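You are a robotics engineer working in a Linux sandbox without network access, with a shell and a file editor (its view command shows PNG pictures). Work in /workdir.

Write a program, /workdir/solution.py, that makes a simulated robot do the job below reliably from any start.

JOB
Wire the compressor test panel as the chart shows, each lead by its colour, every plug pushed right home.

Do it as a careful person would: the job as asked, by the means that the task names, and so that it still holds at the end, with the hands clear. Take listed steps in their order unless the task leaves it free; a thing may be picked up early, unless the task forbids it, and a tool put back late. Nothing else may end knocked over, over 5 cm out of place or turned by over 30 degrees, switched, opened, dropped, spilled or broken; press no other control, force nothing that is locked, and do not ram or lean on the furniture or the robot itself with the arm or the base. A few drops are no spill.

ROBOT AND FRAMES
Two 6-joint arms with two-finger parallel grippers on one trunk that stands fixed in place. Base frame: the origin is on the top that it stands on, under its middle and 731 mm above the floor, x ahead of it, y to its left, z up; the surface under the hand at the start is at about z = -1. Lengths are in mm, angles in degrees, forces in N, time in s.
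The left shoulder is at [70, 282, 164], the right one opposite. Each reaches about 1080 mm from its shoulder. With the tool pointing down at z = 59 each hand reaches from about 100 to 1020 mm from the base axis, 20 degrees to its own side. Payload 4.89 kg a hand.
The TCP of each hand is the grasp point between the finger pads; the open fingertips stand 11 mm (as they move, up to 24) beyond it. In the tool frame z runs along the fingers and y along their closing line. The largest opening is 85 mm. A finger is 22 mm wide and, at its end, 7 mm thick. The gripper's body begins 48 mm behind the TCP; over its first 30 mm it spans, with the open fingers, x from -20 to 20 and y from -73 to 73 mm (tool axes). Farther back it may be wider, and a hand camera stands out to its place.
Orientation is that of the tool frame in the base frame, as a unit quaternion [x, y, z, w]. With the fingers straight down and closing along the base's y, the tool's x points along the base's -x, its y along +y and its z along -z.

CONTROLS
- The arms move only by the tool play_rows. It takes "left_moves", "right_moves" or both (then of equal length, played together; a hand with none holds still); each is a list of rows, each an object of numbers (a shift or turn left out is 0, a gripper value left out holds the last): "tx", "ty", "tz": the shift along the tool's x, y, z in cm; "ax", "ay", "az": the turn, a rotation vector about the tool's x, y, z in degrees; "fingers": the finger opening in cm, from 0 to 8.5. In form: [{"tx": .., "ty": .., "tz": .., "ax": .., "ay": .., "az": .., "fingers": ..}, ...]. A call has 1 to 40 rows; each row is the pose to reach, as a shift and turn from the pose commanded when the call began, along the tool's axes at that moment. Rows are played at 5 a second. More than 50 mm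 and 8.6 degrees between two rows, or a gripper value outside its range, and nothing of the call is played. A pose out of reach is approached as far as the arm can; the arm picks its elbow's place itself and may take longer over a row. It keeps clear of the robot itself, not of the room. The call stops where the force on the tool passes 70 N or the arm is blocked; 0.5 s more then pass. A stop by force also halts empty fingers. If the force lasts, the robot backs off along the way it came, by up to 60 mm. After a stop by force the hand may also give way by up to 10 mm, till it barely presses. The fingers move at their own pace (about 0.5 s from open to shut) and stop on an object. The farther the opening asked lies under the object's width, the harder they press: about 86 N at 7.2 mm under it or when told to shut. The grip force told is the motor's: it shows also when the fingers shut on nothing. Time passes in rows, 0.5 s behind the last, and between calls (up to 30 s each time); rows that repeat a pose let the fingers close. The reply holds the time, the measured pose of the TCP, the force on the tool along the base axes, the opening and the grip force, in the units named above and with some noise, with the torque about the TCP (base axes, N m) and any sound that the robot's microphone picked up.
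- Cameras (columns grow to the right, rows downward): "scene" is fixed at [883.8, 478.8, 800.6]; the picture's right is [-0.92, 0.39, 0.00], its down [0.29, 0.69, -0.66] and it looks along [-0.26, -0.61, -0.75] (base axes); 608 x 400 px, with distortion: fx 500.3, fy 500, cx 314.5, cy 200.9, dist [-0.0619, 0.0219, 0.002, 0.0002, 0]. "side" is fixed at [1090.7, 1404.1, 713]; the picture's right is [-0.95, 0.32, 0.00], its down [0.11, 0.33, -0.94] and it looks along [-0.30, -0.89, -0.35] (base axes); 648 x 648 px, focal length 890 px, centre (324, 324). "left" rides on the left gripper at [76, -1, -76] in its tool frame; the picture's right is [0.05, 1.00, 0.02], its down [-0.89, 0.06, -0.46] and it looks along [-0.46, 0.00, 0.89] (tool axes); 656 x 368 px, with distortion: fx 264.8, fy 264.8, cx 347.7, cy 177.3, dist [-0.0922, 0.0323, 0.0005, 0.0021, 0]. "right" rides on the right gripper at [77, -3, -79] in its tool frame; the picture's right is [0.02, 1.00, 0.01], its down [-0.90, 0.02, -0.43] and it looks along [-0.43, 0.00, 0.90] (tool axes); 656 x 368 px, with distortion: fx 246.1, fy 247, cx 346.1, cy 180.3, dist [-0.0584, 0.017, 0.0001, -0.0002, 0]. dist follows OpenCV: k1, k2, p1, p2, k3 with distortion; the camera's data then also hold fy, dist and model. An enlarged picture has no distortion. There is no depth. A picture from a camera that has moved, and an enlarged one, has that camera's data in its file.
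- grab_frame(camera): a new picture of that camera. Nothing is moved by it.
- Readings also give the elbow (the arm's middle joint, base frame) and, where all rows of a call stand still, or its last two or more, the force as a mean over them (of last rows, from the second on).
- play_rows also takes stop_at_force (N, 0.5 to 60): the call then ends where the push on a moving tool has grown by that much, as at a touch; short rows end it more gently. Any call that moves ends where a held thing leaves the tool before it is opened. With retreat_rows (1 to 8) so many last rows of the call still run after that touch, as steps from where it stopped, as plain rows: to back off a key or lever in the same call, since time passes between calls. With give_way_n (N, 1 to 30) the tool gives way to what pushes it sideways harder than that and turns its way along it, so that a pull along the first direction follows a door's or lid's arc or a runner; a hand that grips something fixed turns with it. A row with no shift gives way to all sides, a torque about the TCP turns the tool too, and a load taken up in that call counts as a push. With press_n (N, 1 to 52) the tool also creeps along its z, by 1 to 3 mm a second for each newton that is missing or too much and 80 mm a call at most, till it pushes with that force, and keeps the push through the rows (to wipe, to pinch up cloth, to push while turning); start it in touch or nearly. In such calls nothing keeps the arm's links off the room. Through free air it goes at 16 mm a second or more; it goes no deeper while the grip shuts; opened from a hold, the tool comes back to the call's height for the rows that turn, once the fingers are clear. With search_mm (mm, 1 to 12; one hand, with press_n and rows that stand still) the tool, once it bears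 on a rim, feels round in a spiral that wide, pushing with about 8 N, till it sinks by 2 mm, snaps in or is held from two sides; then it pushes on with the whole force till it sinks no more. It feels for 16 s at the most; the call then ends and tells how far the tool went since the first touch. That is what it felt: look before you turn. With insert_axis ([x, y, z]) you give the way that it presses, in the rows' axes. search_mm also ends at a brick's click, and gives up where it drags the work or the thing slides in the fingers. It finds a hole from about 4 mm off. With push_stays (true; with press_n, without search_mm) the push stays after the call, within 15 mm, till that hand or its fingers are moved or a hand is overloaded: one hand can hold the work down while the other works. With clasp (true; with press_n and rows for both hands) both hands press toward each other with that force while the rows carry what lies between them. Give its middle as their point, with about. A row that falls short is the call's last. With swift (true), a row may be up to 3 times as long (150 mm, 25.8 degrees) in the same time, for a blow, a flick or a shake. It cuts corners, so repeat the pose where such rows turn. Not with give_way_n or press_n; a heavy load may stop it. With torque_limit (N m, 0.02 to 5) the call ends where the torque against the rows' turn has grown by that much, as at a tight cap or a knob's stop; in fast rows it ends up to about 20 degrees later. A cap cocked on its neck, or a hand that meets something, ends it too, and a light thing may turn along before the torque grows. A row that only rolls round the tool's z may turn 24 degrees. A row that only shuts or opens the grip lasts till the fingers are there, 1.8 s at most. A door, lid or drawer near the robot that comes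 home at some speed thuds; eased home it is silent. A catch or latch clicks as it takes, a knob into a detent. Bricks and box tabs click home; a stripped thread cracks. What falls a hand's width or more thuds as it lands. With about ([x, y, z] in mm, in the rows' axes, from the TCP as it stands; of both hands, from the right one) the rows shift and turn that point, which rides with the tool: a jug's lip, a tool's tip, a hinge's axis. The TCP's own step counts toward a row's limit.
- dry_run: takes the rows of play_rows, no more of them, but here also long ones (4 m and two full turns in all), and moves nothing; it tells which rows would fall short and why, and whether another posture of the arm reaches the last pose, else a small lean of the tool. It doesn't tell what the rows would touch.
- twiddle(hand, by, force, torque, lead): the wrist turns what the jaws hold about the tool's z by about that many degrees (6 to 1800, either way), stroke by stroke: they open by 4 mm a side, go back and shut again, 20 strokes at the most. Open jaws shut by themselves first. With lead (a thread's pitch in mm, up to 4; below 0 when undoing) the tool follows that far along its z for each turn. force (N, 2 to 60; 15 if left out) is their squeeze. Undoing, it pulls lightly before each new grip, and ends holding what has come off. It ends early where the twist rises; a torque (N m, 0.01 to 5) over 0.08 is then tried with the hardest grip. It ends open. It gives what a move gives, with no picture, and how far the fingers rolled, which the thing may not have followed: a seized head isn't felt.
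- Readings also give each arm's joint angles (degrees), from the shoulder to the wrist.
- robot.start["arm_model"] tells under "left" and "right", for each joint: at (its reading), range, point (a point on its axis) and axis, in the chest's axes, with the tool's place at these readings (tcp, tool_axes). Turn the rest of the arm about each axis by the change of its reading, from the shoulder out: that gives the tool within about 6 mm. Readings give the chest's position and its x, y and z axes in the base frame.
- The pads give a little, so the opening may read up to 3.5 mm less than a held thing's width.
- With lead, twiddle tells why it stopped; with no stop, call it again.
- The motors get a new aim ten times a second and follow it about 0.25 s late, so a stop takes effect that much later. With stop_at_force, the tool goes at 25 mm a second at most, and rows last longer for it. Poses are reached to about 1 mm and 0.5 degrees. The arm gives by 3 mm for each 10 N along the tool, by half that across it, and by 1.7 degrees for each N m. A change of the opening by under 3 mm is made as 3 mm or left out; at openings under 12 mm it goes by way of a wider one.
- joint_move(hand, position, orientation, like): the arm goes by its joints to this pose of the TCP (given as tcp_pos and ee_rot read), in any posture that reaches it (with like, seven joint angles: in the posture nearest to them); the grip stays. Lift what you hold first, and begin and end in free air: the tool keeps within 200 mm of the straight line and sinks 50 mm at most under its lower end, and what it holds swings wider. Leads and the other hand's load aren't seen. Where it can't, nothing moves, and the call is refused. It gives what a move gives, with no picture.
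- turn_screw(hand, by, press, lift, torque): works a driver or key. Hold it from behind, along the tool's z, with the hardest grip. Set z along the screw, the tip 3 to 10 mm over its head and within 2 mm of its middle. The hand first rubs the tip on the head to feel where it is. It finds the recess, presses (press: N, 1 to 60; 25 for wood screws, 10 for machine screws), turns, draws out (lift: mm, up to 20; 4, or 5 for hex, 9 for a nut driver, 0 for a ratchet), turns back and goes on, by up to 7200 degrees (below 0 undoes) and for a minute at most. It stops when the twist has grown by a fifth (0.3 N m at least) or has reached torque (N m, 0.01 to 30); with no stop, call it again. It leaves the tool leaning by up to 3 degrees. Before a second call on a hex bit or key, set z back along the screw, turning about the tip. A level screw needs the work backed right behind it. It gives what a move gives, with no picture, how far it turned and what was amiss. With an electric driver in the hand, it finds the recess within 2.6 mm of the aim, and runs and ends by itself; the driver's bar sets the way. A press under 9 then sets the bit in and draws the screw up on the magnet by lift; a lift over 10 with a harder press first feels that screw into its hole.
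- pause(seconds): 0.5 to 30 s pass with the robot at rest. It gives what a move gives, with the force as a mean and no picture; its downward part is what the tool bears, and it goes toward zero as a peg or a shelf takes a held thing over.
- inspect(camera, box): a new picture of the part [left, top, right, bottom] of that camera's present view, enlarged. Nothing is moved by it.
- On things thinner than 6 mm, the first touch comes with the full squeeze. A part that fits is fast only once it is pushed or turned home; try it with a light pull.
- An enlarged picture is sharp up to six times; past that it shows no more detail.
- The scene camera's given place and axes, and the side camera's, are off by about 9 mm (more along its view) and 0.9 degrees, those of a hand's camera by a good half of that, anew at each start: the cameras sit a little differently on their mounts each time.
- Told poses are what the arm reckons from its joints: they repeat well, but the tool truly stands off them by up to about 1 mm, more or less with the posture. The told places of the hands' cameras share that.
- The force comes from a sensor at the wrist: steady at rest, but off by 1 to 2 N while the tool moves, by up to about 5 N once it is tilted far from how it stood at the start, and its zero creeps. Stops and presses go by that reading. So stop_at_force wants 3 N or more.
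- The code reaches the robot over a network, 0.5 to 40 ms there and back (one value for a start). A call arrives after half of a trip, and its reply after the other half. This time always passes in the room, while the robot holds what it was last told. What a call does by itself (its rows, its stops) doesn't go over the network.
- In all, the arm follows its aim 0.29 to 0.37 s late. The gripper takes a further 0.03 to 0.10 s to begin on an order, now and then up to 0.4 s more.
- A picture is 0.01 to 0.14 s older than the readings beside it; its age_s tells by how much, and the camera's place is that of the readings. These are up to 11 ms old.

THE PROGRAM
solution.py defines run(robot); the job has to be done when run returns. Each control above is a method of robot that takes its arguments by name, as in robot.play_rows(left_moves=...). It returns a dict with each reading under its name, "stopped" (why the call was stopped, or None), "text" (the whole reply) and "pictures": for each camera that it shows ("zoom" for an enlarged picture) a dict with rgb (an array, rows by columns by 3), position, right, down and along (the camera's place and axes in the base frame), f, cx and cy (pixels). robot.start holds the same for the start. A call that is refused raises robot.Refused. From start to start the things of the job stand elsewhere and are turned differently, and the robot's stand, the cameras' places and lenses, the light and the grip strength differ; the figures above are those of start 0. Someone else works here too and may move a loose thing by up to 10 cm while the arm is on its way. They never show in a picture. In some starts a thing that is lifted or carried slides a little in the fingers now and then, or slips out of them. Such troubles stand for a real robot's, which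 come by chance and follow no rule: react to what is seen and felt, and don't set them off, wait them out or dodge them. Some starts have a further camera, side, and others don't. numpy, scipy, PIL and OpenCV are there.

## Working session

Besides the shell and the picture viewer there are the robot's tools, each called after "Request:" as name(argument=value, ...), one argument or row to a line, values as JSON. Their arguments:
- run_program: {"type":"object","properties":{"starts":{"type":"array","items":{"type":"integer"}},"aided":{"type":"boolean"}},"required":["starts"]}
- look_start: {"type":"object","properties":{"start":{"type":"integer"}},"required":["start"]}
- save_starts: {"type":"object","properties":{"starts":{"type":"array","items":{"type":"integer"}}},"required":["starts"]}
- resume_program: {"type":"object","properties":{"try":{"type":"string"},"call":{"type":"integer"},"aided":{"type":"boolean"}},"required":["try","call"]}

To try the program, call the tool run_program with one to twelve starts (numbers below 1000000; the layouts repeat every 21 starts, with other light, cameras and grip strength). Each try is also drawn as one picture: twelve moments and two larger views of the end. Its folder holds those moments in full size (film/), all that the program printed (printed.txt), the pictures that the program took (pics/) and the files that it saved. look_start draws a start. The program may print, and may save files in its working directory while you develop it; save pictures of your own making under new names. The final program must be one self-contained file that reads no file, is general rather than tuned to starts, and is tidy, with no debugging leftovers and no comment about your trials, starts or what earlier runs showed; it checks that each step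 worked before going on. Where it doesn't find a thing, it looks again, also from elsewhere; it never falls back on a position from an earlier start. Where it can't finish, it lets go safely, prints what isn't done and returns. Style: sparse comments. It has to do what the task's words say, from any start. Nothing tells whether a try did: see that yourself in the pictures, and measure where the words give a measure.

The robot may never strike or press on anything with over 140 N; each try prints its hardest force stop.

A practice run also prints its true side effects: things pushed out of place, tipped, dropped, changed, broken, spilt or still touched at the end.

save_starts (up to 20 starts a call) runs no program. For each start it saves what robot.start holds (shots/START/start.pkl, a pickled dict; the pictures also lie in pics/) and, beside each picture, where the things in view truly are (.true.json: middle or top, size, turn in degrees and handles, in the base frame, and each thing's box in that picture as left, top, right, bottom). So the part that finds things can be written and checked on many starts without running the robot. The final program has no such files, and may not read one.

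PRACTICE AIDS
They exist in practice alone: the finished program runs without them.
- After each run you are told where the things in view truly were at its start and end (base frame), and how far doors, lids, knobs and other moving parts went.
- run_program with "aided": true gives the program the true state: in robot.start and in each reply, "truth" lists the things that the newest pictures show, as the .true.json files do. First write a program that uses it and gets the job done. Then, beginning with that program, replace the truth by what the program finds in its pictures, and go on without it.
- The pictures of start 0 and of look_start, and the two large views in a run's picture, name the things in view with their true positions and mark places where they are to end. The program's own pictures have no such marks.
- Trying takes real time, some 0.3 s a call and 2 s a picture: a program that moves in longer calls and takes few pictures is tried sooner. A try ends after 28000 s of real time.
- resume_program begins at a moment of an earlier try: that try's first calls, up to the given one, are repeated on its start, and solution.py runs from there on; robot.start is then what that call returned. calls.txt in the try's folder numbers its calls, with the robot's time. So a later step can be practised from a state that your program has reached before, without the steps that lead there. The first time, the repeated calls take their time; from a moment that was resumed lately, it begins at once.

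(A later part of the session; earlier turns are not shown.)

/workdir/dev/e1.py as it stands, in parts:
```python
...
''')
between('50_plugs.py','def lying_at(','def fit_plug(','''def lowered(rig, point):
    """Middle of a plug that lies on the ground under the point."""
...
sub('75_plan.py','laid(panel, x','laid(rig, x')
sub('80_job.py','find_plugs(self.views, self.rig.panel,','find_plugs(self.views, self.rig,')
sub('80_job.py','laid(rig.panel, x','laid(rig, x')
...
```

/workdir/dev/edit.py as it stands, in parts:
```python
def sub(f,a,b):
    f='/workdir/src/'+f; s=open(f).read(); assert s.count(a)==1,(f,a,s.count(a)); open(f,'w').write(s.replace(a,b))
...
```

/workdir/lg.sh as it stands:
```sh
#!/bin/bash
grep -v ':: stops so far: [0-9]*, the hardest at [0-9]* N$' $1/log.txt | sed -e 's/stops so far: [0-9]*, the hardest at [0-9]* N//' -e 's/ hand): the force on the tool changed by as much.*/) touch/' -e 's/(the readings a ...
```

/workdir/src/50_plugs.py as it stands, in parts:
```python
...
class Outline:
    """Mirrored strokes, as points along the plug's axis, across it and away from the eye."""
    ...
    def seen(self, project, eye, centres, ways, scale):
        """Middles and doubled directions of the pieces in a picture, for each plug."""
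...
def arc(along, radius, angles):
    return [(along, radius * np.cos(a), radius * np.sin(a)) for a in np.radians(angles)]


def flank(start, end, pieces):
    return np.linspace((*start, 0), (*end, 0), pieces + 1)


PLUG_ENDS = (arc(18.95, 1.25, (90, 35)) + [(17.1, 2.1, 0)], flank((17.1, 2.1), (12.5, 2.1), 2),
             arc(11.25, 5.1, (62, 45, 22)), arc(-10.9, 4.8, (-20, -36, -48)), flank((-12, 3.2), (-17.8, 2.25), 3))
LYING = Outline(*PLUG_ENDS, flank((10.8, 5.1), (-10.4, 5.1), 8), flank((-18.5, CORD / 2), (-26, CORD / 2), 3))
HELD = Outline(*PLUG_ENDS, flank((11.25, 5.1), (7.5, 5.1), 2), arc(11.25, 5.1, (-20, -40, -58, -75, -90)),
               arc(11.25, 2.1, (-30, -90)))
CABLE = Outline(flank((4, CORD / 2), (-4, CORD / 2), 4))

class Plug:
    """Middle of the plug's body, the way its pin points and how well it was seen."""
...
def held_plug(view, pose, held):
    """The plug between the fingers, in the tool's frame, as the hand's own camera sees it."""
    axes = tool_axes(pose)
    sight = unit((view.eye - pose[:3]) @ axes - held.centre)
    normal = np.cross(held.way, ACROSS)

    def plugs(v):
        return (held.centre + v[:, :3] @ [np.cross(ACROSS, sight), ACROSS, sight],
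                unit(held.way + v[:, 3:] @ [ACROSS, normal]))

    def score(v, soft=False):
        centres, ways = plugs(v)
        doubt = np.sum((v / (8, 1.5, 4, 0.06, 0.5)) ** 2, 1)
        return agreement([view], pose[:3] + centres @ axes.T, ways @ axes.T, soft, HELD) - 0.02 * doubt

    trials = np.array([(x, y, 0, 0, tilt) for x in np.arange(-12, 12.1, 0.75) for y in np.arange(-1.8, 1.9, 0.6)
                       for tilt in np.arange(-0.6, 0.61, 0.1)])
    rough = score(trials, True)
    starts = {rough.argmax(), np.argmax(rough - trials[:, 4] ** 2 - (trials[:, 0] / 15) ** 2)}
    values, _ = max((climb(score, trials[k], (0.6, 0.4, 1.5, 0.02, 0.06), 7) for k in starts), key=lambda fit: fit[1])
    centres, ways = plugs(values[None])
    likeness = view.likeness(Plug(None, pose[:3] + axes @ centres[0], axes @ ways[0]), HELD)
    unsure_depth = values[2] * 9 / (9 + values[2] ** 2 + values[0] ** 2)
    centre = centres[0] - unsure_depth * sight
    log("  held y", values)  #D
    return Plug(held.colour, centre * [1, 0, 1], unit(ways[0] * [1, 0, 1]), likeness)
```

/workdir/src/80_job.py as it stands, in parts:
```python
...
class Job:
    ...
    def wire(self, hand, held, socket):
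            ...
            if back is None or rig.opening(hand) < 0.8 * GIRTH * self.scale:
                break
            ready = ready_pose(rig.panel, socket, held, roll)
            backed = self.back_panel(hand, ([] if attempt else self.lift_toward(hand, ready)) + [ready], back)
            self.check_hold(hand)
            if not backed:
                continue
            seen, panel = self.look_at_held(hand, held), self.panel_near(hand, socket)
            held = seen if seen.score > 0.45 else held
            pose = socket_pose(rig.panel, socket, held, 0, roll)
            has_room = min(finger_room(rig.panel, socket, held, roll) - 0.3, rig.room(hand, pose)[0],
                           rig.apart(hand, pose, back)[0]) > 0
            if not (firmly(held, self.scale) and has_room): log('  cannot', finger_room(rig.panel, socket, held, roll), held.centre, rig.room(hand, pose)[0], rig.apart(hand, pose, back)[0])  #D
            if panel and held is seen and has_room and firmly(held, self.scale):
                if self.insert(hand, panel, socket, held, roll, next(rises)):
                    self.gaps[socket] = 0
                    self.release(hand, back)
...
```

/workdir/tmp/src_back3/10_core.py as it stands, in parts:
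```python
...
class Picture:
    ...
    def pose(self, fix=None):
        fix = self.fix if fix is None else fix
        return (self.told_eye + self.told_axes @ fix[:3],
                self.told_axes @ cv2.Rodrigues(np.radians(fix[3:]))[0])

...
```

View /workdir/tmp/m.png

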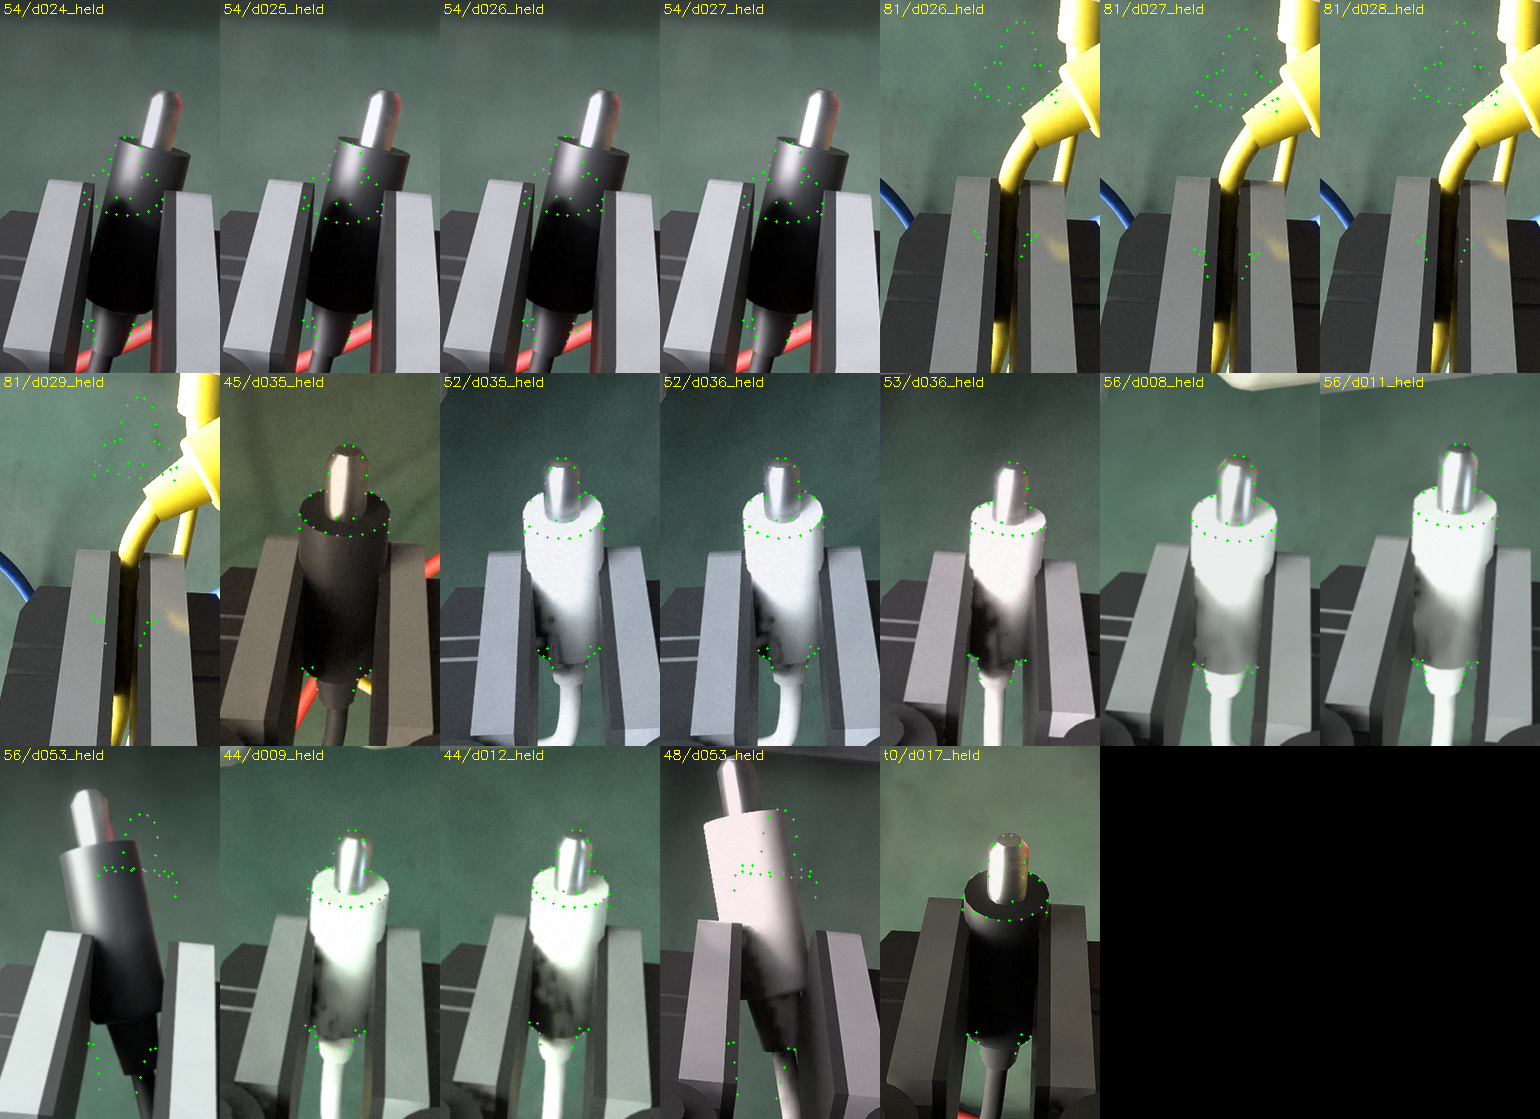

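```bash
cd /workdir/dev && python - <<'E'
from edit import *
sub('50_plugs.py',"""HELD = Outline(*PLUG_ENDS, flank((11.25, 5.1), (7.5, 5.1), 2), arc(11.25, 5.1, (-20, -40, -58, -75, -90)),
               arc(11.25, 2.1, (-30, -90)))
""","""PLUG_NOSE = (flank((11.25, 5.1), (7.5, 5.1), 2), arc(11.25, 5.1, (-20, -40, -58, -75, -90)), arc(11.25, 2.1, (-30, -90)))
HELD, SILHOUETTE = Outline(*PLUG_ENDS, *PLUG_NOSE), Outline(*PLUG_ENDS, PLUG_NOSE[0])
""")
sub('50_plugs.py',"""    likeness = view.likeness(Plug(None, pose[:3] + axes @ centres[0], axes @ ways[0]), HELD)
""","""    seen = Plug(None, pose[:3] + axes @ centres[0], axes @ ways[0])
    likeness = max(view.likeness(seen, outline) for outline in (HELD, SILHOUETTE))
""")
sub('80_job.py',"held = seen if seen.score > 0.45 else held","held = seen if seen.score > 0.42 else held")
E
python t_held.py 0.68 035 027 025 024 023 022 021; sed -i '/held y/d' ../src/50_plugs.py; cd ..; ./lg.sh runs/035_start81 170 | awk '$1>355 && $1<440' | grep -v loose;  ./lg.sh runs/035_start49 170 | awk '$1>540' | grep -v loose
```

```text
35_start54/d024_held bla 0.45 tip [ -4.2 -13.1] c [-6.  -2.4] tilt -29 | true [-1.   1.8] 2
35_start54/d025_held bla 0.48 tip [ -4.2 -15. ] c [-5.9 -3. ] tilt -32 | true [-1.   1.8] 2
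35_start54/d026_held bla 0.44 tip [ -4.2 -13. ] c [-6.  -2.2] tilt -29 | true [-1.   1.8] 2
35_start54/d027_held bla 0.45 tip [ -4.2 -14.8] c [-5.9 -3. ] tilt -32 | true [-1.   1.8] 2
35_start81/d026_held yel 0.13 tip [5.2 4.7] c [5.2 4.5] tilt 1 | true [22.1  9.9] -34
35_start81/d027_held yel 0.12 tip [3.5 5.9] c [3.7 3.3] tilt 7 | true [22.   9.9] -34
35_start81/d028_held yel 0.13 tip [5.1 4.7] c [5.1 3.9] tilt 2 | true [22.   9.9] -34
35_start81/d029_held yel 0.13 tip [4.4 5.4] c [4.5 3.2] tilt 5 | true [22.   9.9] -34
35_start81/d047_held bla 0.63 tip [ 0.1 -0.7] c [0.2 0.2] tilt -2 | true [1.  2.3] 2
27_start45/d011_held whi 0.67 tip [-0.1 -0.5] c [-0.1 -0.3] tilt -1 | true [ 0.9 -0.4] 1
27_start45/d035_held bla 0.64 tip [-1.2 -0.3] c [-1.2 -0.9] tilt 2 | true [ 0.2 -2.4] -2
27_start52/d035_held whi 0.63 tip [-0.1 -2. ] c [-0.  -0.6] tilt -4 | true [ 0.6 -1.2] 2
27_start52/d036_held whi 0.65 tip [-0. -2.] c [ 0.  -0.6] tilt -4 | true [ 1.3 -0.6] 2
27_start53/d013_held blu 0.63 tip [-0.4 -0.8] c [-0.4 -0.5] tilt -1 | true [-0.2  2. ] 1
27_start56/d011_held whi 0.62 tip [0.5 1.3] c [0.5 0.4] tilt 2 | true [0.1 0.4] -2
27_start56/d032_held bla 0.66 tip [-0.9  0. ] c [-0.8 -0.5] tilt 1 | true [-0.1 -2. ] -1
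27_start56/d053_held bla 0.02 tip [0. 0.] c [0. 0.] tilt 0 | true [3.7 0.6] -1
27_start60/d011_held whi 0.64 tip [ 2.3 -1.6] c [ 2.3 -1.3] tilt -1 | true [ 3.  -0.2] 1
25_start44/d009_held whi 0.57 tip [0.4 0.1] c [0.4 0.3] tilt -1 | true [-0.3  0. ] 1
25_start46/d017_held bla 0.61 tip [-0.1 -1.1] c [-0.1 -0.2] tilt -2 | true [-0.   2.6] 2
25_start46/d020_held yel 0.64 tip [-0.3 -0.9] c [-0.3 -0.8] tilt -0 | true [0.6 2.4] 4
25_start48/d021_held bla 0.61 tip [-0.  -1.6] c [ 0.  -0.2] tilt -3 | true [ 0.6 -1.4] 4
25_start48/d053_held whi 0.19 tip [-1.8  0.3] c [-1.1 -0.7] tilt 3 | true [7.  2.3] 1
25_start48/d061_held whi 0.61 tip [5.4 6.8] c [5.6 4.1] tilt 6 | true [ 8.7 -0.2] -3
25_start51/d020_held bla 0.67 tip [-0.4 -2. ] c [-0.4 -1.3] tilt -2 | true [ 0.3 -1.2] 1
25_start55/d029_held blu 0.68 tip [ 0.4 -1.1] c [ 0.4 -0.3] tilt -2 | true [0.5 2.6] 2
24_start15/d033_held whi 0.62 tip [-0.1 -1. ] c [-0.1 -0.8] tilt -1 | true [0.5 0.3] 0
021_start0/d017_held bla 0.58 tip [-1.  -2.6] c [-0.9 -1.1] tilt -4 | true [-0. -1.] 4
93
[[ -1.26  -0.56   0.16   0.49   0.88   1.59   2.03]
 [ -0.84  -0.76  -0.     0.64   1.5    2.5    3.68]
 [-10.68  -1.58  -0.69  -0.08   0.83   3.86   7.01]
 [  0.43   0.48   0.62   0.68   0.74   0.79   0.83]
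 [  1.82   1.85   2.08   2.27   2.3    2.54   2.72]
 [ -0.72  -0.63  -0.43  -0.19   0.06   0.37   0.63]
 [ -0.03  -0.01   0.     0.01   0.01   0.02   0.03]]
188
[[ -1.07  -0.63  -0.13   0.28   0.83   3.5   18.3 ]
 [ -4.32  -1.22  -0.2    0.76   1.91   3.48   6.64]
 [-33.47  -1.63  -0.67  -0.21   0.38   1.4    3.91]
 [  0.02   0.51   0.73   0.78   0.82   0.87   0.92]
 [  6.12   6.17   6.22   6.36   6.47   6.53   6.57]
 [ -0.95  -0.51  -0.23   0.     0.15   0.5    0.83]
 [ -0.02  -0.01  -0.     0.     0.01   0.02   0.05]]
358.0 grasp 476 yellow left 6 -80.0 -80.0 [ 102 -108 -33] 0 plug 79.36 [19 0 1] 27.79
373.6 close [('yellow', 0.87, 0), ('yellow', 0.87, 0), ('yellow', 0.86, 0), ('yellow', 0.87, 0)]
373.6 grasp 436 yellow left 6 -80.0 -80.0 [ 102 -108 -33] 0 plug 83.15 [9 0 0] 32.49
384.8 shut 10.95 [0. 0.6 3.2]
384.8 hoist -96 -96 0 False [[0, 0], [0, 0], [0, 0], [0, 0], [0, 0], [0, 0]]
396.9 way 1 24 [ 91.8 500. 47.97 500. 22.55]
406.2 back [0.13 0.08 0.03] [-0.16 -0.93 1.1 ] [101 22 19]
406.2 held 0.13 [ 5.26 -0. 4.39] 0.56 [ 41 -15 -13]
412.2 back [0.25 0.51 0.63] [ 0.35 -1.11 0.8 ] [101 22 19]
412.2 held 0.1 [4.25 0. 4.33] 1.03 [ 41 -15 -13]
418.2 back [0.06 0.15 0.33] [ 0.62 -0.96 1. ] [101 22 19]
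418.2 held 0.12 [ 4.91 -0. 4.11] 2.36 [ 41 -15 -13]
424.2 back [ 0.36 -0.12 0.23] [ 0.64 -1.24 0.9 ] [101 22 19]
424.2 held 0.13 [ 4.43 -0. 3.39] 5.6 [ 41 -15 -13]
425.8 way 2 15 [ 94.55 500. 66.2 500. 22.7 ]
431.1 laid [ 65.93 -125. -14.23] 0.55 2.6
434.6 way 1 11 [ 89.98 500. 34.35 500. 28.88]
437.9 grasp 378 yellow right 6 -80.0 -80.0 [ 28 -134 -34] 0 plug 24.72 [64 -1 0] 19.78
550.0 close [('white', 0.96, 1), ('white', 0.97, 1), ('white', 0.96, 1), ('white', 0.97, 1)]
550.0 grasp 120 white right 9 None 200.0 [101 206 -32] 0 plug 5.0 [-67 0 0] 19.33
555.8 shut 9.87 [-0.4 -0.6 -0.2]
555.8 way 1 21 [ 54.53 500. 85.39 500. 23.33]
564.2 back [ 0.22 0.25 -0.19] [-1.05 0.33 0.2 ] [-47 -27 -14]
564.2 held 0.55 [-1.65 0. 0.43] 6.71 [12 29 6]
567.2 push 0 [2.5 0. 0. ] 9.86 [7.91 0.05 0.42] [15.5 1.11 -2.2 ] [-9.12 1.38 -0.8 ] 57.5
568.2 push 1 [-1.5 0.33 -1.46] 9.9 [ 7.78 -0.04 0.56] [27.18 3.06 -1.1 ] [-20.61 1.24 0.8 ] 57.3
569.7 pull [-0.49 0.11 0.8 ]
578.8 back [-2.11 0.27 0.41] [-8.28 0.07 1.9 ] [ 42 -27 -14]
578.8 held 0.44 [-0.12 0. -0.09] -0.45 [13 27 13]
584.6 back [-2.22 -0.21 -0.19] [-7.3 -1.06 1.5 ] [ 42 -27 -14]
584.6 held 0.42 [-0.13 0. -0.09] 0.07 [14 27 13]
590.5 back [-1.87 0.43 0.21] [-8.18 1.89 3.1 ] [ 42 -27 -14]
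590.5 held 0.45 [-0.06 0. -0.05] -0.38 [13 27 13]
593.3 push 0 [2.5 0. 0. ] 7.31 [ 7.05 1.32 -1.02] [15.91 6.75 -7.7 ] [-12.02 2.12 3.2 ] 57.4
594.8 push 1 [-1.5 2. -2.8] 6.85 [ 6.38 1.49 -1.07] [22.49 2.65 -2.8 ] [-24.64 3.86 5.3 ] 58.0
597.0 push 2 [-5.5 2.8 -4.44] 5.46 [ 4.89 1.5 -0.94] [28.93 1.24 -0.2 ] [-31.42 2.38 6. ] 57.5
599.2 push 3 [-8.85 3.17 -5.17] 3.83 [ 3.05 1.57 -0.75] [31.06 0.67 1.2 ] [-35.62 3.3 3.6 ] 57.4
601.5 :: heard: snap
601.5 push 4 [-11.74 3.37 -5.39] 2.09 [ 1.14 1.42 -0.61] [33.22 -1.64 1. ] [-39.31 4.21 4.9 ] 58.2
606.8 panel 31 [-2.33 -0.12 -0.03 0.44 -0. ]
606.8 seat T1 black 0.42 -1.63
638.0 withdrawn [([89.79]), ([97.27])]
```

```bash
cd /workdir && sed -i 's/seen.score > 0.42/seen.score > 0.52/' src/80_job.py && ./build.sh dev && cd dev && timeout 500 python t_flow.py 0,17
```

```text
2067 solution.py
0 cpu 35 sim 367 whi/l>460 blu/l>340 red/lR red/lT2A bla/lC bla/rT1 yel/rS yel/lHERM blu/lT2B blu/lCOM whi/lFAN whi/rM
17 cpu 38 sim 363 whi/l>460 blu/l>300 red/lR red/lT2A bla/lC bla/lT1 yel/lS yel/rHERM blu/lT2B blu/rCOM whi/lFAN whi/lM
```

Request:
run_program(
  starts=[54,42,61,76,78,67,72,70,73],
  aided=true,
)

```text
start 54: the program ran to its end; ended at 649 s after 328 calls; force stops 0; side effects: none; picture: runs/037_start54/film.png
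truly, at the start (base frame, mm): black test lead middle [642.0, -139.0, 8.0]; black bullet plug middle [535.0, -139.0, 11.0], turned 93.0 degrees; black bullet plug middle [568.0, -84.0, 11.0], turned 77.0 degrees; red test lead middle [543.0, -418.0, 8.0]; red bullet plug middle [480.0, -372.0, 11.0], turned 47.0 degrees; red bullet plug middle [449.0, -380.0, 11.0], turned 37.0 degrees; yellow test lead middle [600.0, -52.0, 8.0]; yellow bullet plug middle [498.0, -7.0, 11.0], turned 62.0 degrees; yellow bullet plug middle [535.0, -6.0, 11.0], turned 72.0 degrees; blue test lead middle [582.0, -291.0, 8.0]; blue bullet plug middle [487.0, -277.0, 11.0], turned 90.0 degrees; blue bullet plug middle [494.0, -256.0, 11.0], turned 84.0 degrees; white test lead middle [617.0, -230.0, 8.0]; white bullet plug middle [500.0, -228.0, 11.0], turned 89.0 degrees; white bullet plug middle [569.0, -154.0, 11.0], turned 80.0 degrees; wiring chart middle [215.0, -94.0, 126.0], turned 78.0 degrees
truly, at the end (base frame, mm): black test lead middle [534.0, -303.0, 23.0]; black bullet plug middle [438.0, -349.0, 44.0], turned 85.0 degrees; black bullet plug middle [450.0, -236.0, 44.0], turned 84.0 degrees; red test lead middle [527.0, -269.0, 28.0]; red bullet plug middle [441.0, -317.0, 44.0], turned 84.0 degrees; red bullet plug middle [453.0, -203.0, 43.0], turned -96.0 degrees; yellow test lead middle [537.0, -225.0, 24.0]; yellow bullet plug middle [445.0, -286.0, 44.0], turned 85.0 degrees; yellow bullet plug middle [462.0, -123.0, 44.0], turned 83.0 degrees; blue test lead middle [550.0, -153.0, 24.0]; blue bullet plug middle [456.0, -172.0, 44.0], turned 84.0 degrees; blue bullet plug middle [465.0, -90.0, 43.0], turned 85.0 degrees; white test lead middle [557.0,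 -48.0, 23.0]; white bullet plug middle [475.0, -8.0, 44.0], turned 84.0 degrees; white bullet plug middle [468.0, -58.0, 44.0], turned 85.0 degrees; compressor test panel middle [407.0, -174.0, 39.0], turned 84.0 degrees
All plugs are home.

start 42: the program ran to its end; ended at 574 s after 316 calls; force stops 0; side effects: none; picture: runs/037_start42/film.png
truly, at the start (base frame, mm): black test lead middle [604.0, 94.0, 13.0]; black bullet plug middle [508.0, 70.0, 17.0], turned 99.0 degrees; black bullet plug middle [508.0, 110.0, 17.0], turned 99.0 degrees; red test lead middle [635.0, -162.0, 15.0]; red bullet plug middle [585.0, -173.0, 18.0], turned 70.0 degrees; red bullet plug middle [526.0, -200.0, 17.0], turned 90.0 degrees; yellow test lead middle [611.0, 145.0, 13.0]; yellow bullet plug middle [510.0, 143.0, 17.0], turned 88.0 degrees; yellow bullet plug middle [524.0, 175.0, 17.0], turned 58.0 degrees; blue test lead middle [627.0, -131.0, 17.0]; blue bullet plug middle [545.0, -177.0, 18.0], turned 72.0 degrees; blue bullet plug middle [527.0, -124.0, 16.0], turned 113.0 degrees; white test lead middle [614.0, -82.0, 16.0]; white bullet plug middle [517.0, -32.0, 16.0], turned 55.0 degrees; white bullet plug middle [564.0, -7.0, 16.0], turned 53.0 degrees; compressor test panel middle [441.0, -12.0, 46.0], turned 93.0 degrees
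truly, at the end (base frame, mm): black test lead middle [590.0, -115.0, 34.0]; black bullet plug middle [497.0, -68.0, 50.0], turned -87.0 degrees; black bullet plug middle [505.0, -186.0, 51.0], turned 94.0 degrees; red test lead middle [589.0, -87.0, 29.0]; red bullet plug middle [502.0, -153.0, 50.0], turned 94.0 degrees; red bullet plug middle [495.0, -35.0, 51.0], turned 93.0 degrees; yellow test lead middle [576.0, -22.0, 36.0]; yellow bullet plug middle [490.0, 50.0, 50.0], turned -85.0 degrees; yellow bullet plug middle [500.0, -120.0, 51.0], turned 94.0 degrees; blue test lead middle [582.0, 44.0, 30.0]; blue bullet plug middle [493.0, -2.0, 51.0], turned 94.0 degrees; blue bullet plug middle [488.0, 83.0, 51.0], turned 93.0 degrees; white test lead middle [571.0, 144.0, 30.0]; white bullet plug middle [482.0, 168.0, 51.0], turned 93.0 degrees; white bullet plug middle [486.0, 117.0, 51.0], turned 94.0 degrees; compressor test panel middle [443.0, -12.0, 46.0], turned 94.0 degrees
All plugs are home.

start 61: the program ran to its end; ended at 605 s after 321 calls; force stops 0; side effects: none; picture: runs/037_start61/film.png
truly, at the start (base frame, mm): black test lead middle [651.0, 13.0, 5.0]; black bullet plug middle [561.0, -52.0, 8.0], turned 125.0 degrees; black bullet plug middle [563.0, 23.0, 8.0], turned 113.0 degrees; red test lead middle [616.0, -285.0, 5.0]; red bullet plug middle [564.0, -328.0, 8.0], turned 93.0 degrees; red bullet plug middle [505.0, -292.0, 8.0], turned 64.0 degrees; yellow test lead middle [651.0, 43.0, 6.0]; yellow bullet plug middle [580.0, 76.0, 8.0], turned 49.0 degrees; yellow bullet plug middle [549.0, 76.0, 8.0], turned 67.0 degrees; blue test lead middle [606.0, -200.0, 5.0]; blue bullet plug middle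 [501.0, -207.0, 8.0], turned 105.0 degrees; blue bullet plug middle [523.0, -179.0, 8.0], turned 88.0 degrees; white test lead middle [601.0, -122.0, 5.0]; white bullet plug middle [499.0, -112.0, 8.0], turned 102.0 degrees; white bullet plug middle [526.0, -84.0, 8.0], turned 88.0 degrees; blue shirt middle [349.0, -578.0, 38.0], its own corners (two of the hem, then the upper outer ends) [[342.0, -484.0, -2.0], [368.0, -589.0, -4.0], [220.0, -497.0, 6.0], [409.0, -509.0, -4.0]], the middle of its top edge [317.0, -688.0, -1.0], 12% lying open
truly, at the end (base frame, mm): black test lead middle [558.0, -224.0, 20.0]; black bullet plug middle [466.0, -275.0, 40.0], turned 89.0 degrees; black bullet plug middle [470.0, -163.0, 40.0], turned 87.0 degrees; red test lead middle [560.0, -183.0, 20.0]; red bullet plug middle [467.0, -243.0, 40.0], turned 89.0 degrees; red bullet plug middle [471.0, -132.0, 40.0], turned 86.0 degrees; yellow test lead middle [555.0, -131.0, 26.0]; yellow bullet plug middle [475.0, -51.0, 40.0], turned -93.0 degrees; yellow bullet plug middle [468.0, -212.0, 40.0], turned 88.0 degrees; blue test lead middle [564.0, -74.0, 22.0]; blue bullet plug middle [473.0, -100.0, 40.0], turned 89.0 degrees; blue bullet plug middle [476.0, -19.0, 40.0], turned 87.0 degrees; white test lead middle [566.0, 14.0, 22.0]; white bullet plug middle [477.0, 12.0, 41.0], turned 87.0 degrees; white bullet plug middle [479.0, 62.0, 41.0], turned 88.0 degrees; compressor test panel middle [424.0, -105.0, 36.0], turned 88.0 degrees
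All plugs are home.

start 76: the program ran to its end; ended at 659 s after 339 calls; force stops 0; side effects: none; picture: runs/037_start76/film.png
truly, at the start (base frame, mm): black test lead middle [610.0, -91.0, 10.0]; black bullet plug middle [517.0, -97.0, 13.0], turned 68.0 degrees; black bullet plug middle [525.0, -45.0, 13.0], turned 112.0 degrees; red test lead middle [546.0, -347.0, 10.0]; red bullet plug middle [443.0, -342.0, 13.0], turned 75.0 degrees; red bullet plug middle [461.0, -323.0, 13.0], turned 87.0 degrees; yellow test lead middle [598.0, -30.0, 12.0]; yellow bullet plug middle [485.0, -6.0, 13.0], turned 86.0 degrees; yellow bullet plug middle [542.0, 22.0, 13.0], turned 72.0 degrees; blue test lead middle [563.0, -247.0, 10.0]; blue bullet plug middle [464.0, -250.0, 13.0], turned 77.0 degrees; blue bullet plug middle [472.0, -229.0, 13.0], turned 87.0 degrees; white test lead middle [557.0, -174.0, 10.0]; white bullet plug middle [459.0, -141.0, 13.0], turned 51.0 degrees; white bullet plug middle [484.0, -135.0, 13.0], turned 83.0 degrees; compressor test panel middle [385.0, -146.0, 40.0], turned 83.0 degrees
truly, at the end (base frame, mm): black test lead middle [504.0, -282.0, 30.0]; black bullet plug middle [410.0, -316.0, 45.0], turned 84.0 degrees; black bullet plug middle [421.0, -205.0, 45.0], turned 86.0 degrees; red test lead middle [508.0, -248.0, 26.0]; red bullet plug middle [414.0, -285.0, 45.0], turned 85.0 degrees; red bullet plug middle [425.0, -174.0, 45.0], turned 84.0 degrees; yellow test lead middle [510.0, -187.0, 27.0]; yellow bullet plug middle [417.0, -254.0, 45.0], turned 86.0 degrees; yellow bullet plug middle [432.0, -95.0, 45.0], turned 84.0 degrees; blue test lead middle [521.0, -121.0, 27.0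]; blue bullet plug middle [428.0, -143.0, 45.0], turned 85.0 degrees; blue bullet plug middle [436.0, -63.0, 45.0], turned 84.0 degrees; white test lead middle [531.0, -31.0, 31.0]; white bullet plug middle [439.0, -32.0, 46.0], turned 84.0 degrees; white bullet plug middle [443.0, 17.0, 45.0], turned 86.0 degrees; wiring chart middle [207.0, -126.0, 128.0], turned 83.0 degrees
All plugs are home.

start 78: the program ran to its end; ended at 562 s after 311 calls; force stops 0; side effects: none; picture: runs/037_start78/film.png
truly, at the start (base frame, mm): black test lead middle [611.0, -134.0, 7.0]; black bullet plug middle [517.0, -135.0, 11.0], turned 59.0 degrees; black bullet plug middle [536.0, -58.0, 11.0], turned 27.0 degrees; red test lead middle [557.0, -391.0, 7.0]; red bullet plug middle [496.0, -403.0, 11.0], turned 37.0 degrees; red bullet plug middle [448.0, -329.0, 11.0], turned 58.0 degrees; yellow test lead middle [583.0, -70.0, 8.0]; yellow bullet plug middle [487.0, -37.0, 11.0], turned 43.0 degrees; yellow bullet plug middle [514.0, -4.0, 11.0], turned 87.0 degrees; blue test lead middle [607.0, -257.0, 9.0]; blue bullet plug middle [531.0, -283.0, 11.0], turned 70.0 degrees; blue bullet plug middle [503.0, -262.0, 11.0], turned 120.0 degrees; white test lead middle [568.0, -185.0, 8.0]; white bullet plug middle [471.0, -194.0, 11.0], turned 58.0 degrees; white bullet plug middle [482.0, -117.0, 11.0], turned 89.0 degrees; compressor test panel middle [398.0, -175.0, 42.0], turned 81.0 degrees
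truly, at the end (base frame, mm): black test lead middle [525.0, -317.0, 24.0]; black bullet plug middle [426.0, -368.0, 47.0], turned 82.0 degrees; black bullet plug middle [443.0, -244.0, 47.0], turned 81.0 degrees; red test lead middle [514.0, -280.0, 27.0]; red bullet plug middle [447.0, -208.0, 47.0], turned 82.0 degrees; red bullet plug middle [430.0, -333.0, 47.0], turned 83.0 degrees; yellow test lead middle [530.0, -218.0, 27.0]; yellow bullet plug middle [461.0, -119.0, 47.0], turned -97.0 degrees; yellow bullet plug middle [435.0, -298.0, 47.0], turned 82.0 degrees; blue test lead middle [544.0, -136.0, 28.0]; blue bullet plug middle [465.0, -84.0, 47.0], turned 80.0 degrees; blue bullet plug middle [454.0, -173.0, 47.0], turned 83.0 degrees; white test lead middle [565.0, -33.0, 34.0]; white bullet plug middle [477.0, 6.0, 47.0], turned -98.0 degrees; white bullet plug middle [471.0, -49.0, 47.0], turned 82.0 degrees; compressor test panel middle [398.0, -173.0, 42.0], turned 82.0 degrees
All plugs are home.

start 67: the program ran to its end; ended at 602 s after 321 calls; force stops 0; side effects: none; picture: runs/037_start67/film.png
truly, at the start (base frame, mm): black test lead middle [631.0, 50.0, 6.0]; black bullet plug middle [534.0, 6.0, 9.0], turned 93.0 degrees; black bullet plug middle [536.0, 81.0, 9.0], turned 85.0 degrees; red test lead middle [652.0, -238.0, 6.0]; red bullet plug middle [566.0, -254.0, 9.0], turned 73.0 degrees; red bullet plug middle [548.0, -201.0, 9.0], turned 91.0 degrees; yellow test lead middle [604.0, 128.0, 6.0]; yellow bullet plug middle [528.0, 135.0, 9.0], turned 45.0 degrees; yellow bullet plug middle [503.0, 165.0, 9.0], turned 91.0 degrees; blue test lead middle [610.0, -139.0, 6.0]; blue bullet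 plug middle [507.0, -131.0, 9.0], turned 70.0 degrees; blue bullet plug middle [525.0, -118.0, 9.0], turned 95.0 degrees; white test lead middle [602.0, 13.0, 7.0]; white bullet plug middle [544.0, -79.0, 9.0], turned 124.0 degrees; white bullet plug middle [488.0, 26.0, 9.0], turned 114.0 degrees; compressor test panel middle [425.0, -53.0, 38.0], turned 95.0 degrees
truly, at the end (base frame, mm): black test lead middle [575.0, -160.0, 22.0]; black bullet plug middle [489.0, -226.0, 43.0], turned 95.0 degrees; black bullet plug middle [479.0, -108.0, 43.0], turned 95.0 degrees; red test lead middle [559.0, -132.0, 23.0]; red bullet plug middle [477.0, -75.0, 43.0], turned 94.0 degrees; red bullet plug middle [486.0, -193.0, 43.0], turned 96.0 degrees; yellow test lead middle [562.0, -73.0, 24.0]; yellow bullet plug middle [483.0, -160.0, 43.0], turned 96.0 degrees; yellow bullet plug middle [469.0, 10.0, 43.0], turned 95.0 degrees; blue test lead middle [562.0, 0.0, 23.0]; blue bullet plug middle [474.0, -42.0, 43.0], turned 95.0 degrees; blue bullet plug middle [466.0, 43.0, 43.0], turned 95.0 degrees; white test lead middle [549.0, 103.0, 23.0]; white bullet plug middle [459.0, 128.0, 44.0], turned 95.0 degrees; white bullet plug middle [463.0, 76.0, 43.0], turned 95.0 degrees; wiring chart middle [213.0, -99.0, 124.0], turned 84.0 degrees
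All plugs are home.

start 72: the program ran to its end; ended at 570 s after 307 calls; force stops 0; side effects: none; picture: runs/037_start72/film.png
truly, at the start (base frame, mm): black test lead middle [595.0, 16.0, 14.0]; black bullet plug middle [483.0, 27.0, 18.0], turned 72.0 degrees; black bullet plug middle [522.0, 56.0, 18.0], turned 74.0 degrees; red test lead middle [633.0, -218.0, 14.0]; red bullet plug middle [552.0, -245.0, 18.0], turned 91.0 degrees; red bullet plug middle [526.0, -228.0, 18.0], turned 94.0 degrees; yellow test lead middle [593.0, 153.0, 14.0]; yellow bullet plug middle [556.0, 140.0, 18.0], turned 84.0 degrees; yellow bullet plug middle [490.0, 81.0, 18.0], turned 147.0 degrees; blue test lead middle [606.0, -114.0, 14.0]; blue bullet plug middle [545.0, -182.0, 18.0], turned 141.0 degrees; blue bullet plug middle [506.0, -153.0, 18.0], turned 123.0 degrees; white test lead middle [617.0, -43.0, 14.0]; white bullet plug middle [526.0, -64.0, 18.0], turned 100.0 degrees; white bullet plug middle [512.0, -40.0, 18.0], turned 94.0 degrees; compressor test panel middle [420.0, -68.0, 49.0], turned 94.0 degrees
truly, at the end (base frame, mm): black test lead middle [573.0, -181.0, 32.0]; black bullet plug middle [487.0, -250.0, 54.0], turned 95.0 degrees; black bullet plug middle [478.0, -126.0, 54.0], turned 94.0 degrees; red test lead middle [571.0, -152.0, 31.0]; red bullet plug middle [485.0, -215.0, 54.0], turned 95.0 degrees; red bullet plug middle [475.0, -91.0, 53.0], turned 95.0 degrees; yellow test lead middle [554.0, -74.0, 41.0]; yellow bullet plug middle [468.0, -1.0, 54.0], turned -85.0 degrees; yellow bullet plug middle [482.0, -180.0, 54.0], turned 95.0 degrees; blue test lead middle [552.0, -2.0, 34.0]; blue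 bullet plug middle [466.0, 34.0, 54.0], turned 94.0 degrees; blue bullet plug middle [472.0, -55.0, 54.0], turned 95.0 degrees; white test lead middle [552.0, 116.0, 34.0]; white bullet plug middle [463.0, 69.0, 53.0], turned 94.0 degrees; white bullet plug middle [458.0, 123.0, 54.0], turned 94.0 degrees; wiring chart middle [212.0, -134.0, 132.0], turned 84.0 degrees
All plugs are home.

start 70: the program ran to its end; ended at 625 s after 326 calls; force stops 0; side effects: none; picture: runs/037_start70/film.png
truly, at the start (base frame, mm): black test lead middle [584.0, 81.0, 7.0]; black bullet plug middle [531.0, 25.0, 10.0], turned 65.0 degrees; black bullet plug middle [471.0, 91.0, 10.0], turned 83.0 degrees; red test lead middle [658.0, -213.0, 8.0]; red bullet plug middle [576.0, -220.0, 10.0], turned 96.0 degrees; red bullet plug middle [562.0, -249.0, 10.0], turned 99.0 degrees; yellow test lead middle [575.0, 111.0, 7.0]; yellow bullet plug middle [499.0, 64.0, 10.0], turned 94.0 degrees; yellow bullet plug middle [475.0, 165.0, 10.0], turned 51.0 degrees; blue test lead middle [607.0, -133.0, 7.0]; blue bullet plug middle [511.0, -196.0, 10.0], turned 122.0 degrees; blue bullet plug middle [549.0, -137.0, 10.0], turned 170.0 degrees; white test lead middle [602.0, -68.0, 8.0]; white bullet plug middle [504.0, -106.0, 10.0], turned 119.0 degrees; white bullet plug middle [512.0, -46.0, 10.0], turned 98.0 degrees; blue shirt middle [438.0, -556.0, 39.0], its own corners (two of the hem, then the upper outer ends) [[409.0, -466.0, -1.0], [459.0, -562.0, -3.0], [295.0, -507.0, 8.0], [481.0, -475.0, -3.0]], the middle of its top edge [432.0, -671.0, 0.0], 12% lying open
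truly, at the end (base frame, mm): black test lead middle [564.0, -143.0, 21.0]; black bullet plug middle [490.0, -224.0, 42.0], turned 103.0 degrees; black bullet plug middle [465.0, -114.0, 42.0], turned 102.0 degrees; red test lead middle [557.0, -110.0, 22.0]; red bullet plug middle [484.0, -193.0, 42.0], turned 104.0 degrees; red bullet plug middle [458.0, -83.0, 42.0], turned 102.0 degrees; yellow test lead middle [543.0, -63.0, 27.0]; yellow bullet plug middle [476.0, -162.0, 42.0], turned 104.0 degrees; yellow bullet plug middle [440.0, -3.0, 42.0], turned 102.0 degrees; blue test lead middle [527.0, 0.0, 26.0]; blue bullet plug middle [433.0, 27.0, 42.0], turned 102.0 degrees; blue bullet plug middle [451.0, -51.0, 42.0], turned 104.0 degrees; white test lead middle [507.0, 100.0, 30.0]; white bullet plug middle [415.0, 107.0, 43.0], turned -80.0 degrees; white bullet plug middle [425.0, 59.0, 42.0], turned 103.0 degrees; compressor test panel middle [405.0, -69.0, 38.0], turned 103.0 degrees
All plugs are home.

start 73: the program ran to its end; ended at 574 s after 307 calls; force stops 0; side effects: none; picture: runs/037_start73/film.png
truly, at the start (base frame, mm): black test lead middle [541.0, 96.0, 7.0]; black bullet plug middle [467.0, 26.0, 10.0], turned 136.0 degrees; black bullet plug middle [458.0, 64.0, 10.0], turned 136.0 degrees; red test lead middle [678.0, -188.0, 7.0]; red bullet plug middle [620.0, -236.0, 10.0], turned 90.0 degrees; red bullet plug middle [557.0, -195.0, 10.0], turned 106.0 degrees; yellow test lead middle [569.0, 200.0, 7.0]; yellow bullet plug middle [479.0, 147.0, 10.0], turned 120.0 degrees; yellow bullet plug middle [484.0, 176.0, 10.0], turned 113.0 degrees; blue test lead middle [654.0, -137.0, 9.0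]; blue bullet plug middle [566.0, -173.0, 10.0], turned 94.0 degrees; blue bullet plug middle [552.0, -101.0, 10.0], turned 72.0 degrees; white test lead middle [603.0, 44.0, 7.0]; white bullet plug middle [535.0, -39.0, 10.0], turned 138.0 degrees; white bullet plug middle [520.0, 17.0, 10.0], turned 141.0 degrees; compressor test panel middle [420.0, -59.0, 38.0], turned 106.0 degrees
truly, at the end (base frame, mm): black test lead middle [583.0, -123.0, 31.0]; black bullet plug middle [483.0, -100.0, 43.0], turned -74.0 degrees; black bullet plug middle [513.0, -208.0, 43.0], turned 106.0 degrees; red test lead middle [577.0, -102.0, 22.0]; red bullet plug middle [504.0, -178.0, 43.0], turned 105.0 degrees; red bullet plug middle [474.0, -70.0, 43.0], turned 105.0 degrees; yellow test lead middle [550.0, -44.0, 30.0]; yellow bullet plug middle [452.0, 9.0, 43.0], turned 102.0 degrees; yellow bullet plug middle [496.0, -147.0, 43.0], turned 107.0 degrees; blue test lead middle [540.0, 32.0, 35.0]; blue bullet plug middle [444.0, 39.0, 43.0], turned -72.0 degrees; blue bullet plug middle [466.0, -39.0, 43.0], turned 105.0 degrees; white test lead middle [513.0, 109.0, 22.0]; white bullet plug middle [422.0, 118.0, 43.0], turned 106.0 degrees; white bullet plug middle [436.0, 70.0, 43.0], turned 106.0 degrees; compressor test panel middle [421.0, -58.0, 38.0], turned 105.0 degrees
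All plugs are home.
```

```bash
cd /workdir && cp -r src tmp/src_back4 && for s in 54 42 61 76 78 67 72 70 73; do echo "== $s $(grep -c 'heard: snap' runs/037_start$s/log.txt) snaps, $(grep -c ' held ' runs/037_start$s/log.txt) held"; ./lg.sh runs/037_start$s 200 | grep -E 'FAILED|cannot|AGAIN|seat|pull|landed|attempts|::' | grep -v ':: heard: snap$' | grep -v 'touch$' | head -20; done
```

```text
== 54 10 snaps, 10 held
322.8 attempts 113
456.1 seat HERM yellow 0.65 0.76
507.9 seat HERM yellow 0.68 0.93
546.9 seat HERM yellow 0.68 0.93
598.7 seat HERM yellow 0.66 0.68
638.6 seat HERM yellow 0.67 0.75
638.6 seat M white 0.6 1.02
== 42 10 snaps, 10 held
564.3 seat T1 black 0.42 -1.55
== 61 10 snaps, 10 held
504.1 seat HERM yellow 0.6 0.66
== 76 10 snaps, 11 held
178.3 :: the right upper arm leant on something, up to 5 N
236.2 :: the right forearm leant on something, up to 35 N stopped in row 6 (right hand): the arm was blocked (forearm on something outside); the commanded pose is now the measured one
243.2 :: the right forearm leant on something, up to 5 N
244.9 attempts 204
402.1 cannot 0.0 [ 6.7 -0. 18.83] 92.09 20.73
== 78 10 snaps, 10 held
174.3 seat R red 0.42 -0.6
212.9 seat R red 0.41 -0.67
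255.8 attempts 115
261.4 seat C black 0.28 0.86
261.4 seat R red 0.42 -0.69
295.3 seat C black 0.27 0.9
295.3 seat R red 0.45 -0.67
340.4 seat C black 0.26 0.85
340.4 seat R red 0.43 -0.64
376.7 seat C black 0.28 0.75
376.7 seat R red 0.41 -0.92
427.4 seat C black 0.26 0.87
427.4 seat R red 0.44 -0.69
427.4 seat T2B blue 0.61 0.78
465.9 seat C black 0.28 0.64
465.9 seat R red 0.42 -0.63
465.9 seat T2B blue 0.62 0.7
514.6 seat C black 0.27 0.81
514.6 seat R red 0.42 -0.89
514.6 seat T2B blue 0.6 0.76
== 67 10 snaps, 10 held
== 72 10 snaps, 10 held
64.4 landed [ 0.39 -1.22 2.99 -0.18 0.01 -0.07] [ 0. -2.8 6.6] 19.6
104.7 landed [-0.02 -0.26 1.74 0.03 0.11 -0.48] [-0.5 0.1 3.6] 20.0
152.8 landed [-0.44 0.06 1.7 -0.16 -0.11 -0.08] [-1.1 1.3 5.2] 18.9
281.2 landed [ 0.1 -0.12 1.65 -0.05 -0.03 -0.09] [-0.2 0.6 4.4] 20.7
452.9 landed [ 0.21 -0.44 1.5 -0.1 0.2 -0.04] [0.2 2.7 4.7] 20.7
== 70 10 snaps, 10 held
613.7 seat R red 0.68 0.56
== 73 10 snaps, 10 held
301.5 seat T1 black 0.54 0.69
435.0 seat T1 black 0.57 0.56
524.9 seat T1 black 0.56 0.6
563.0 seat C black 0.6 0.61
563.0 seat T1 black 0.55 0.62
```

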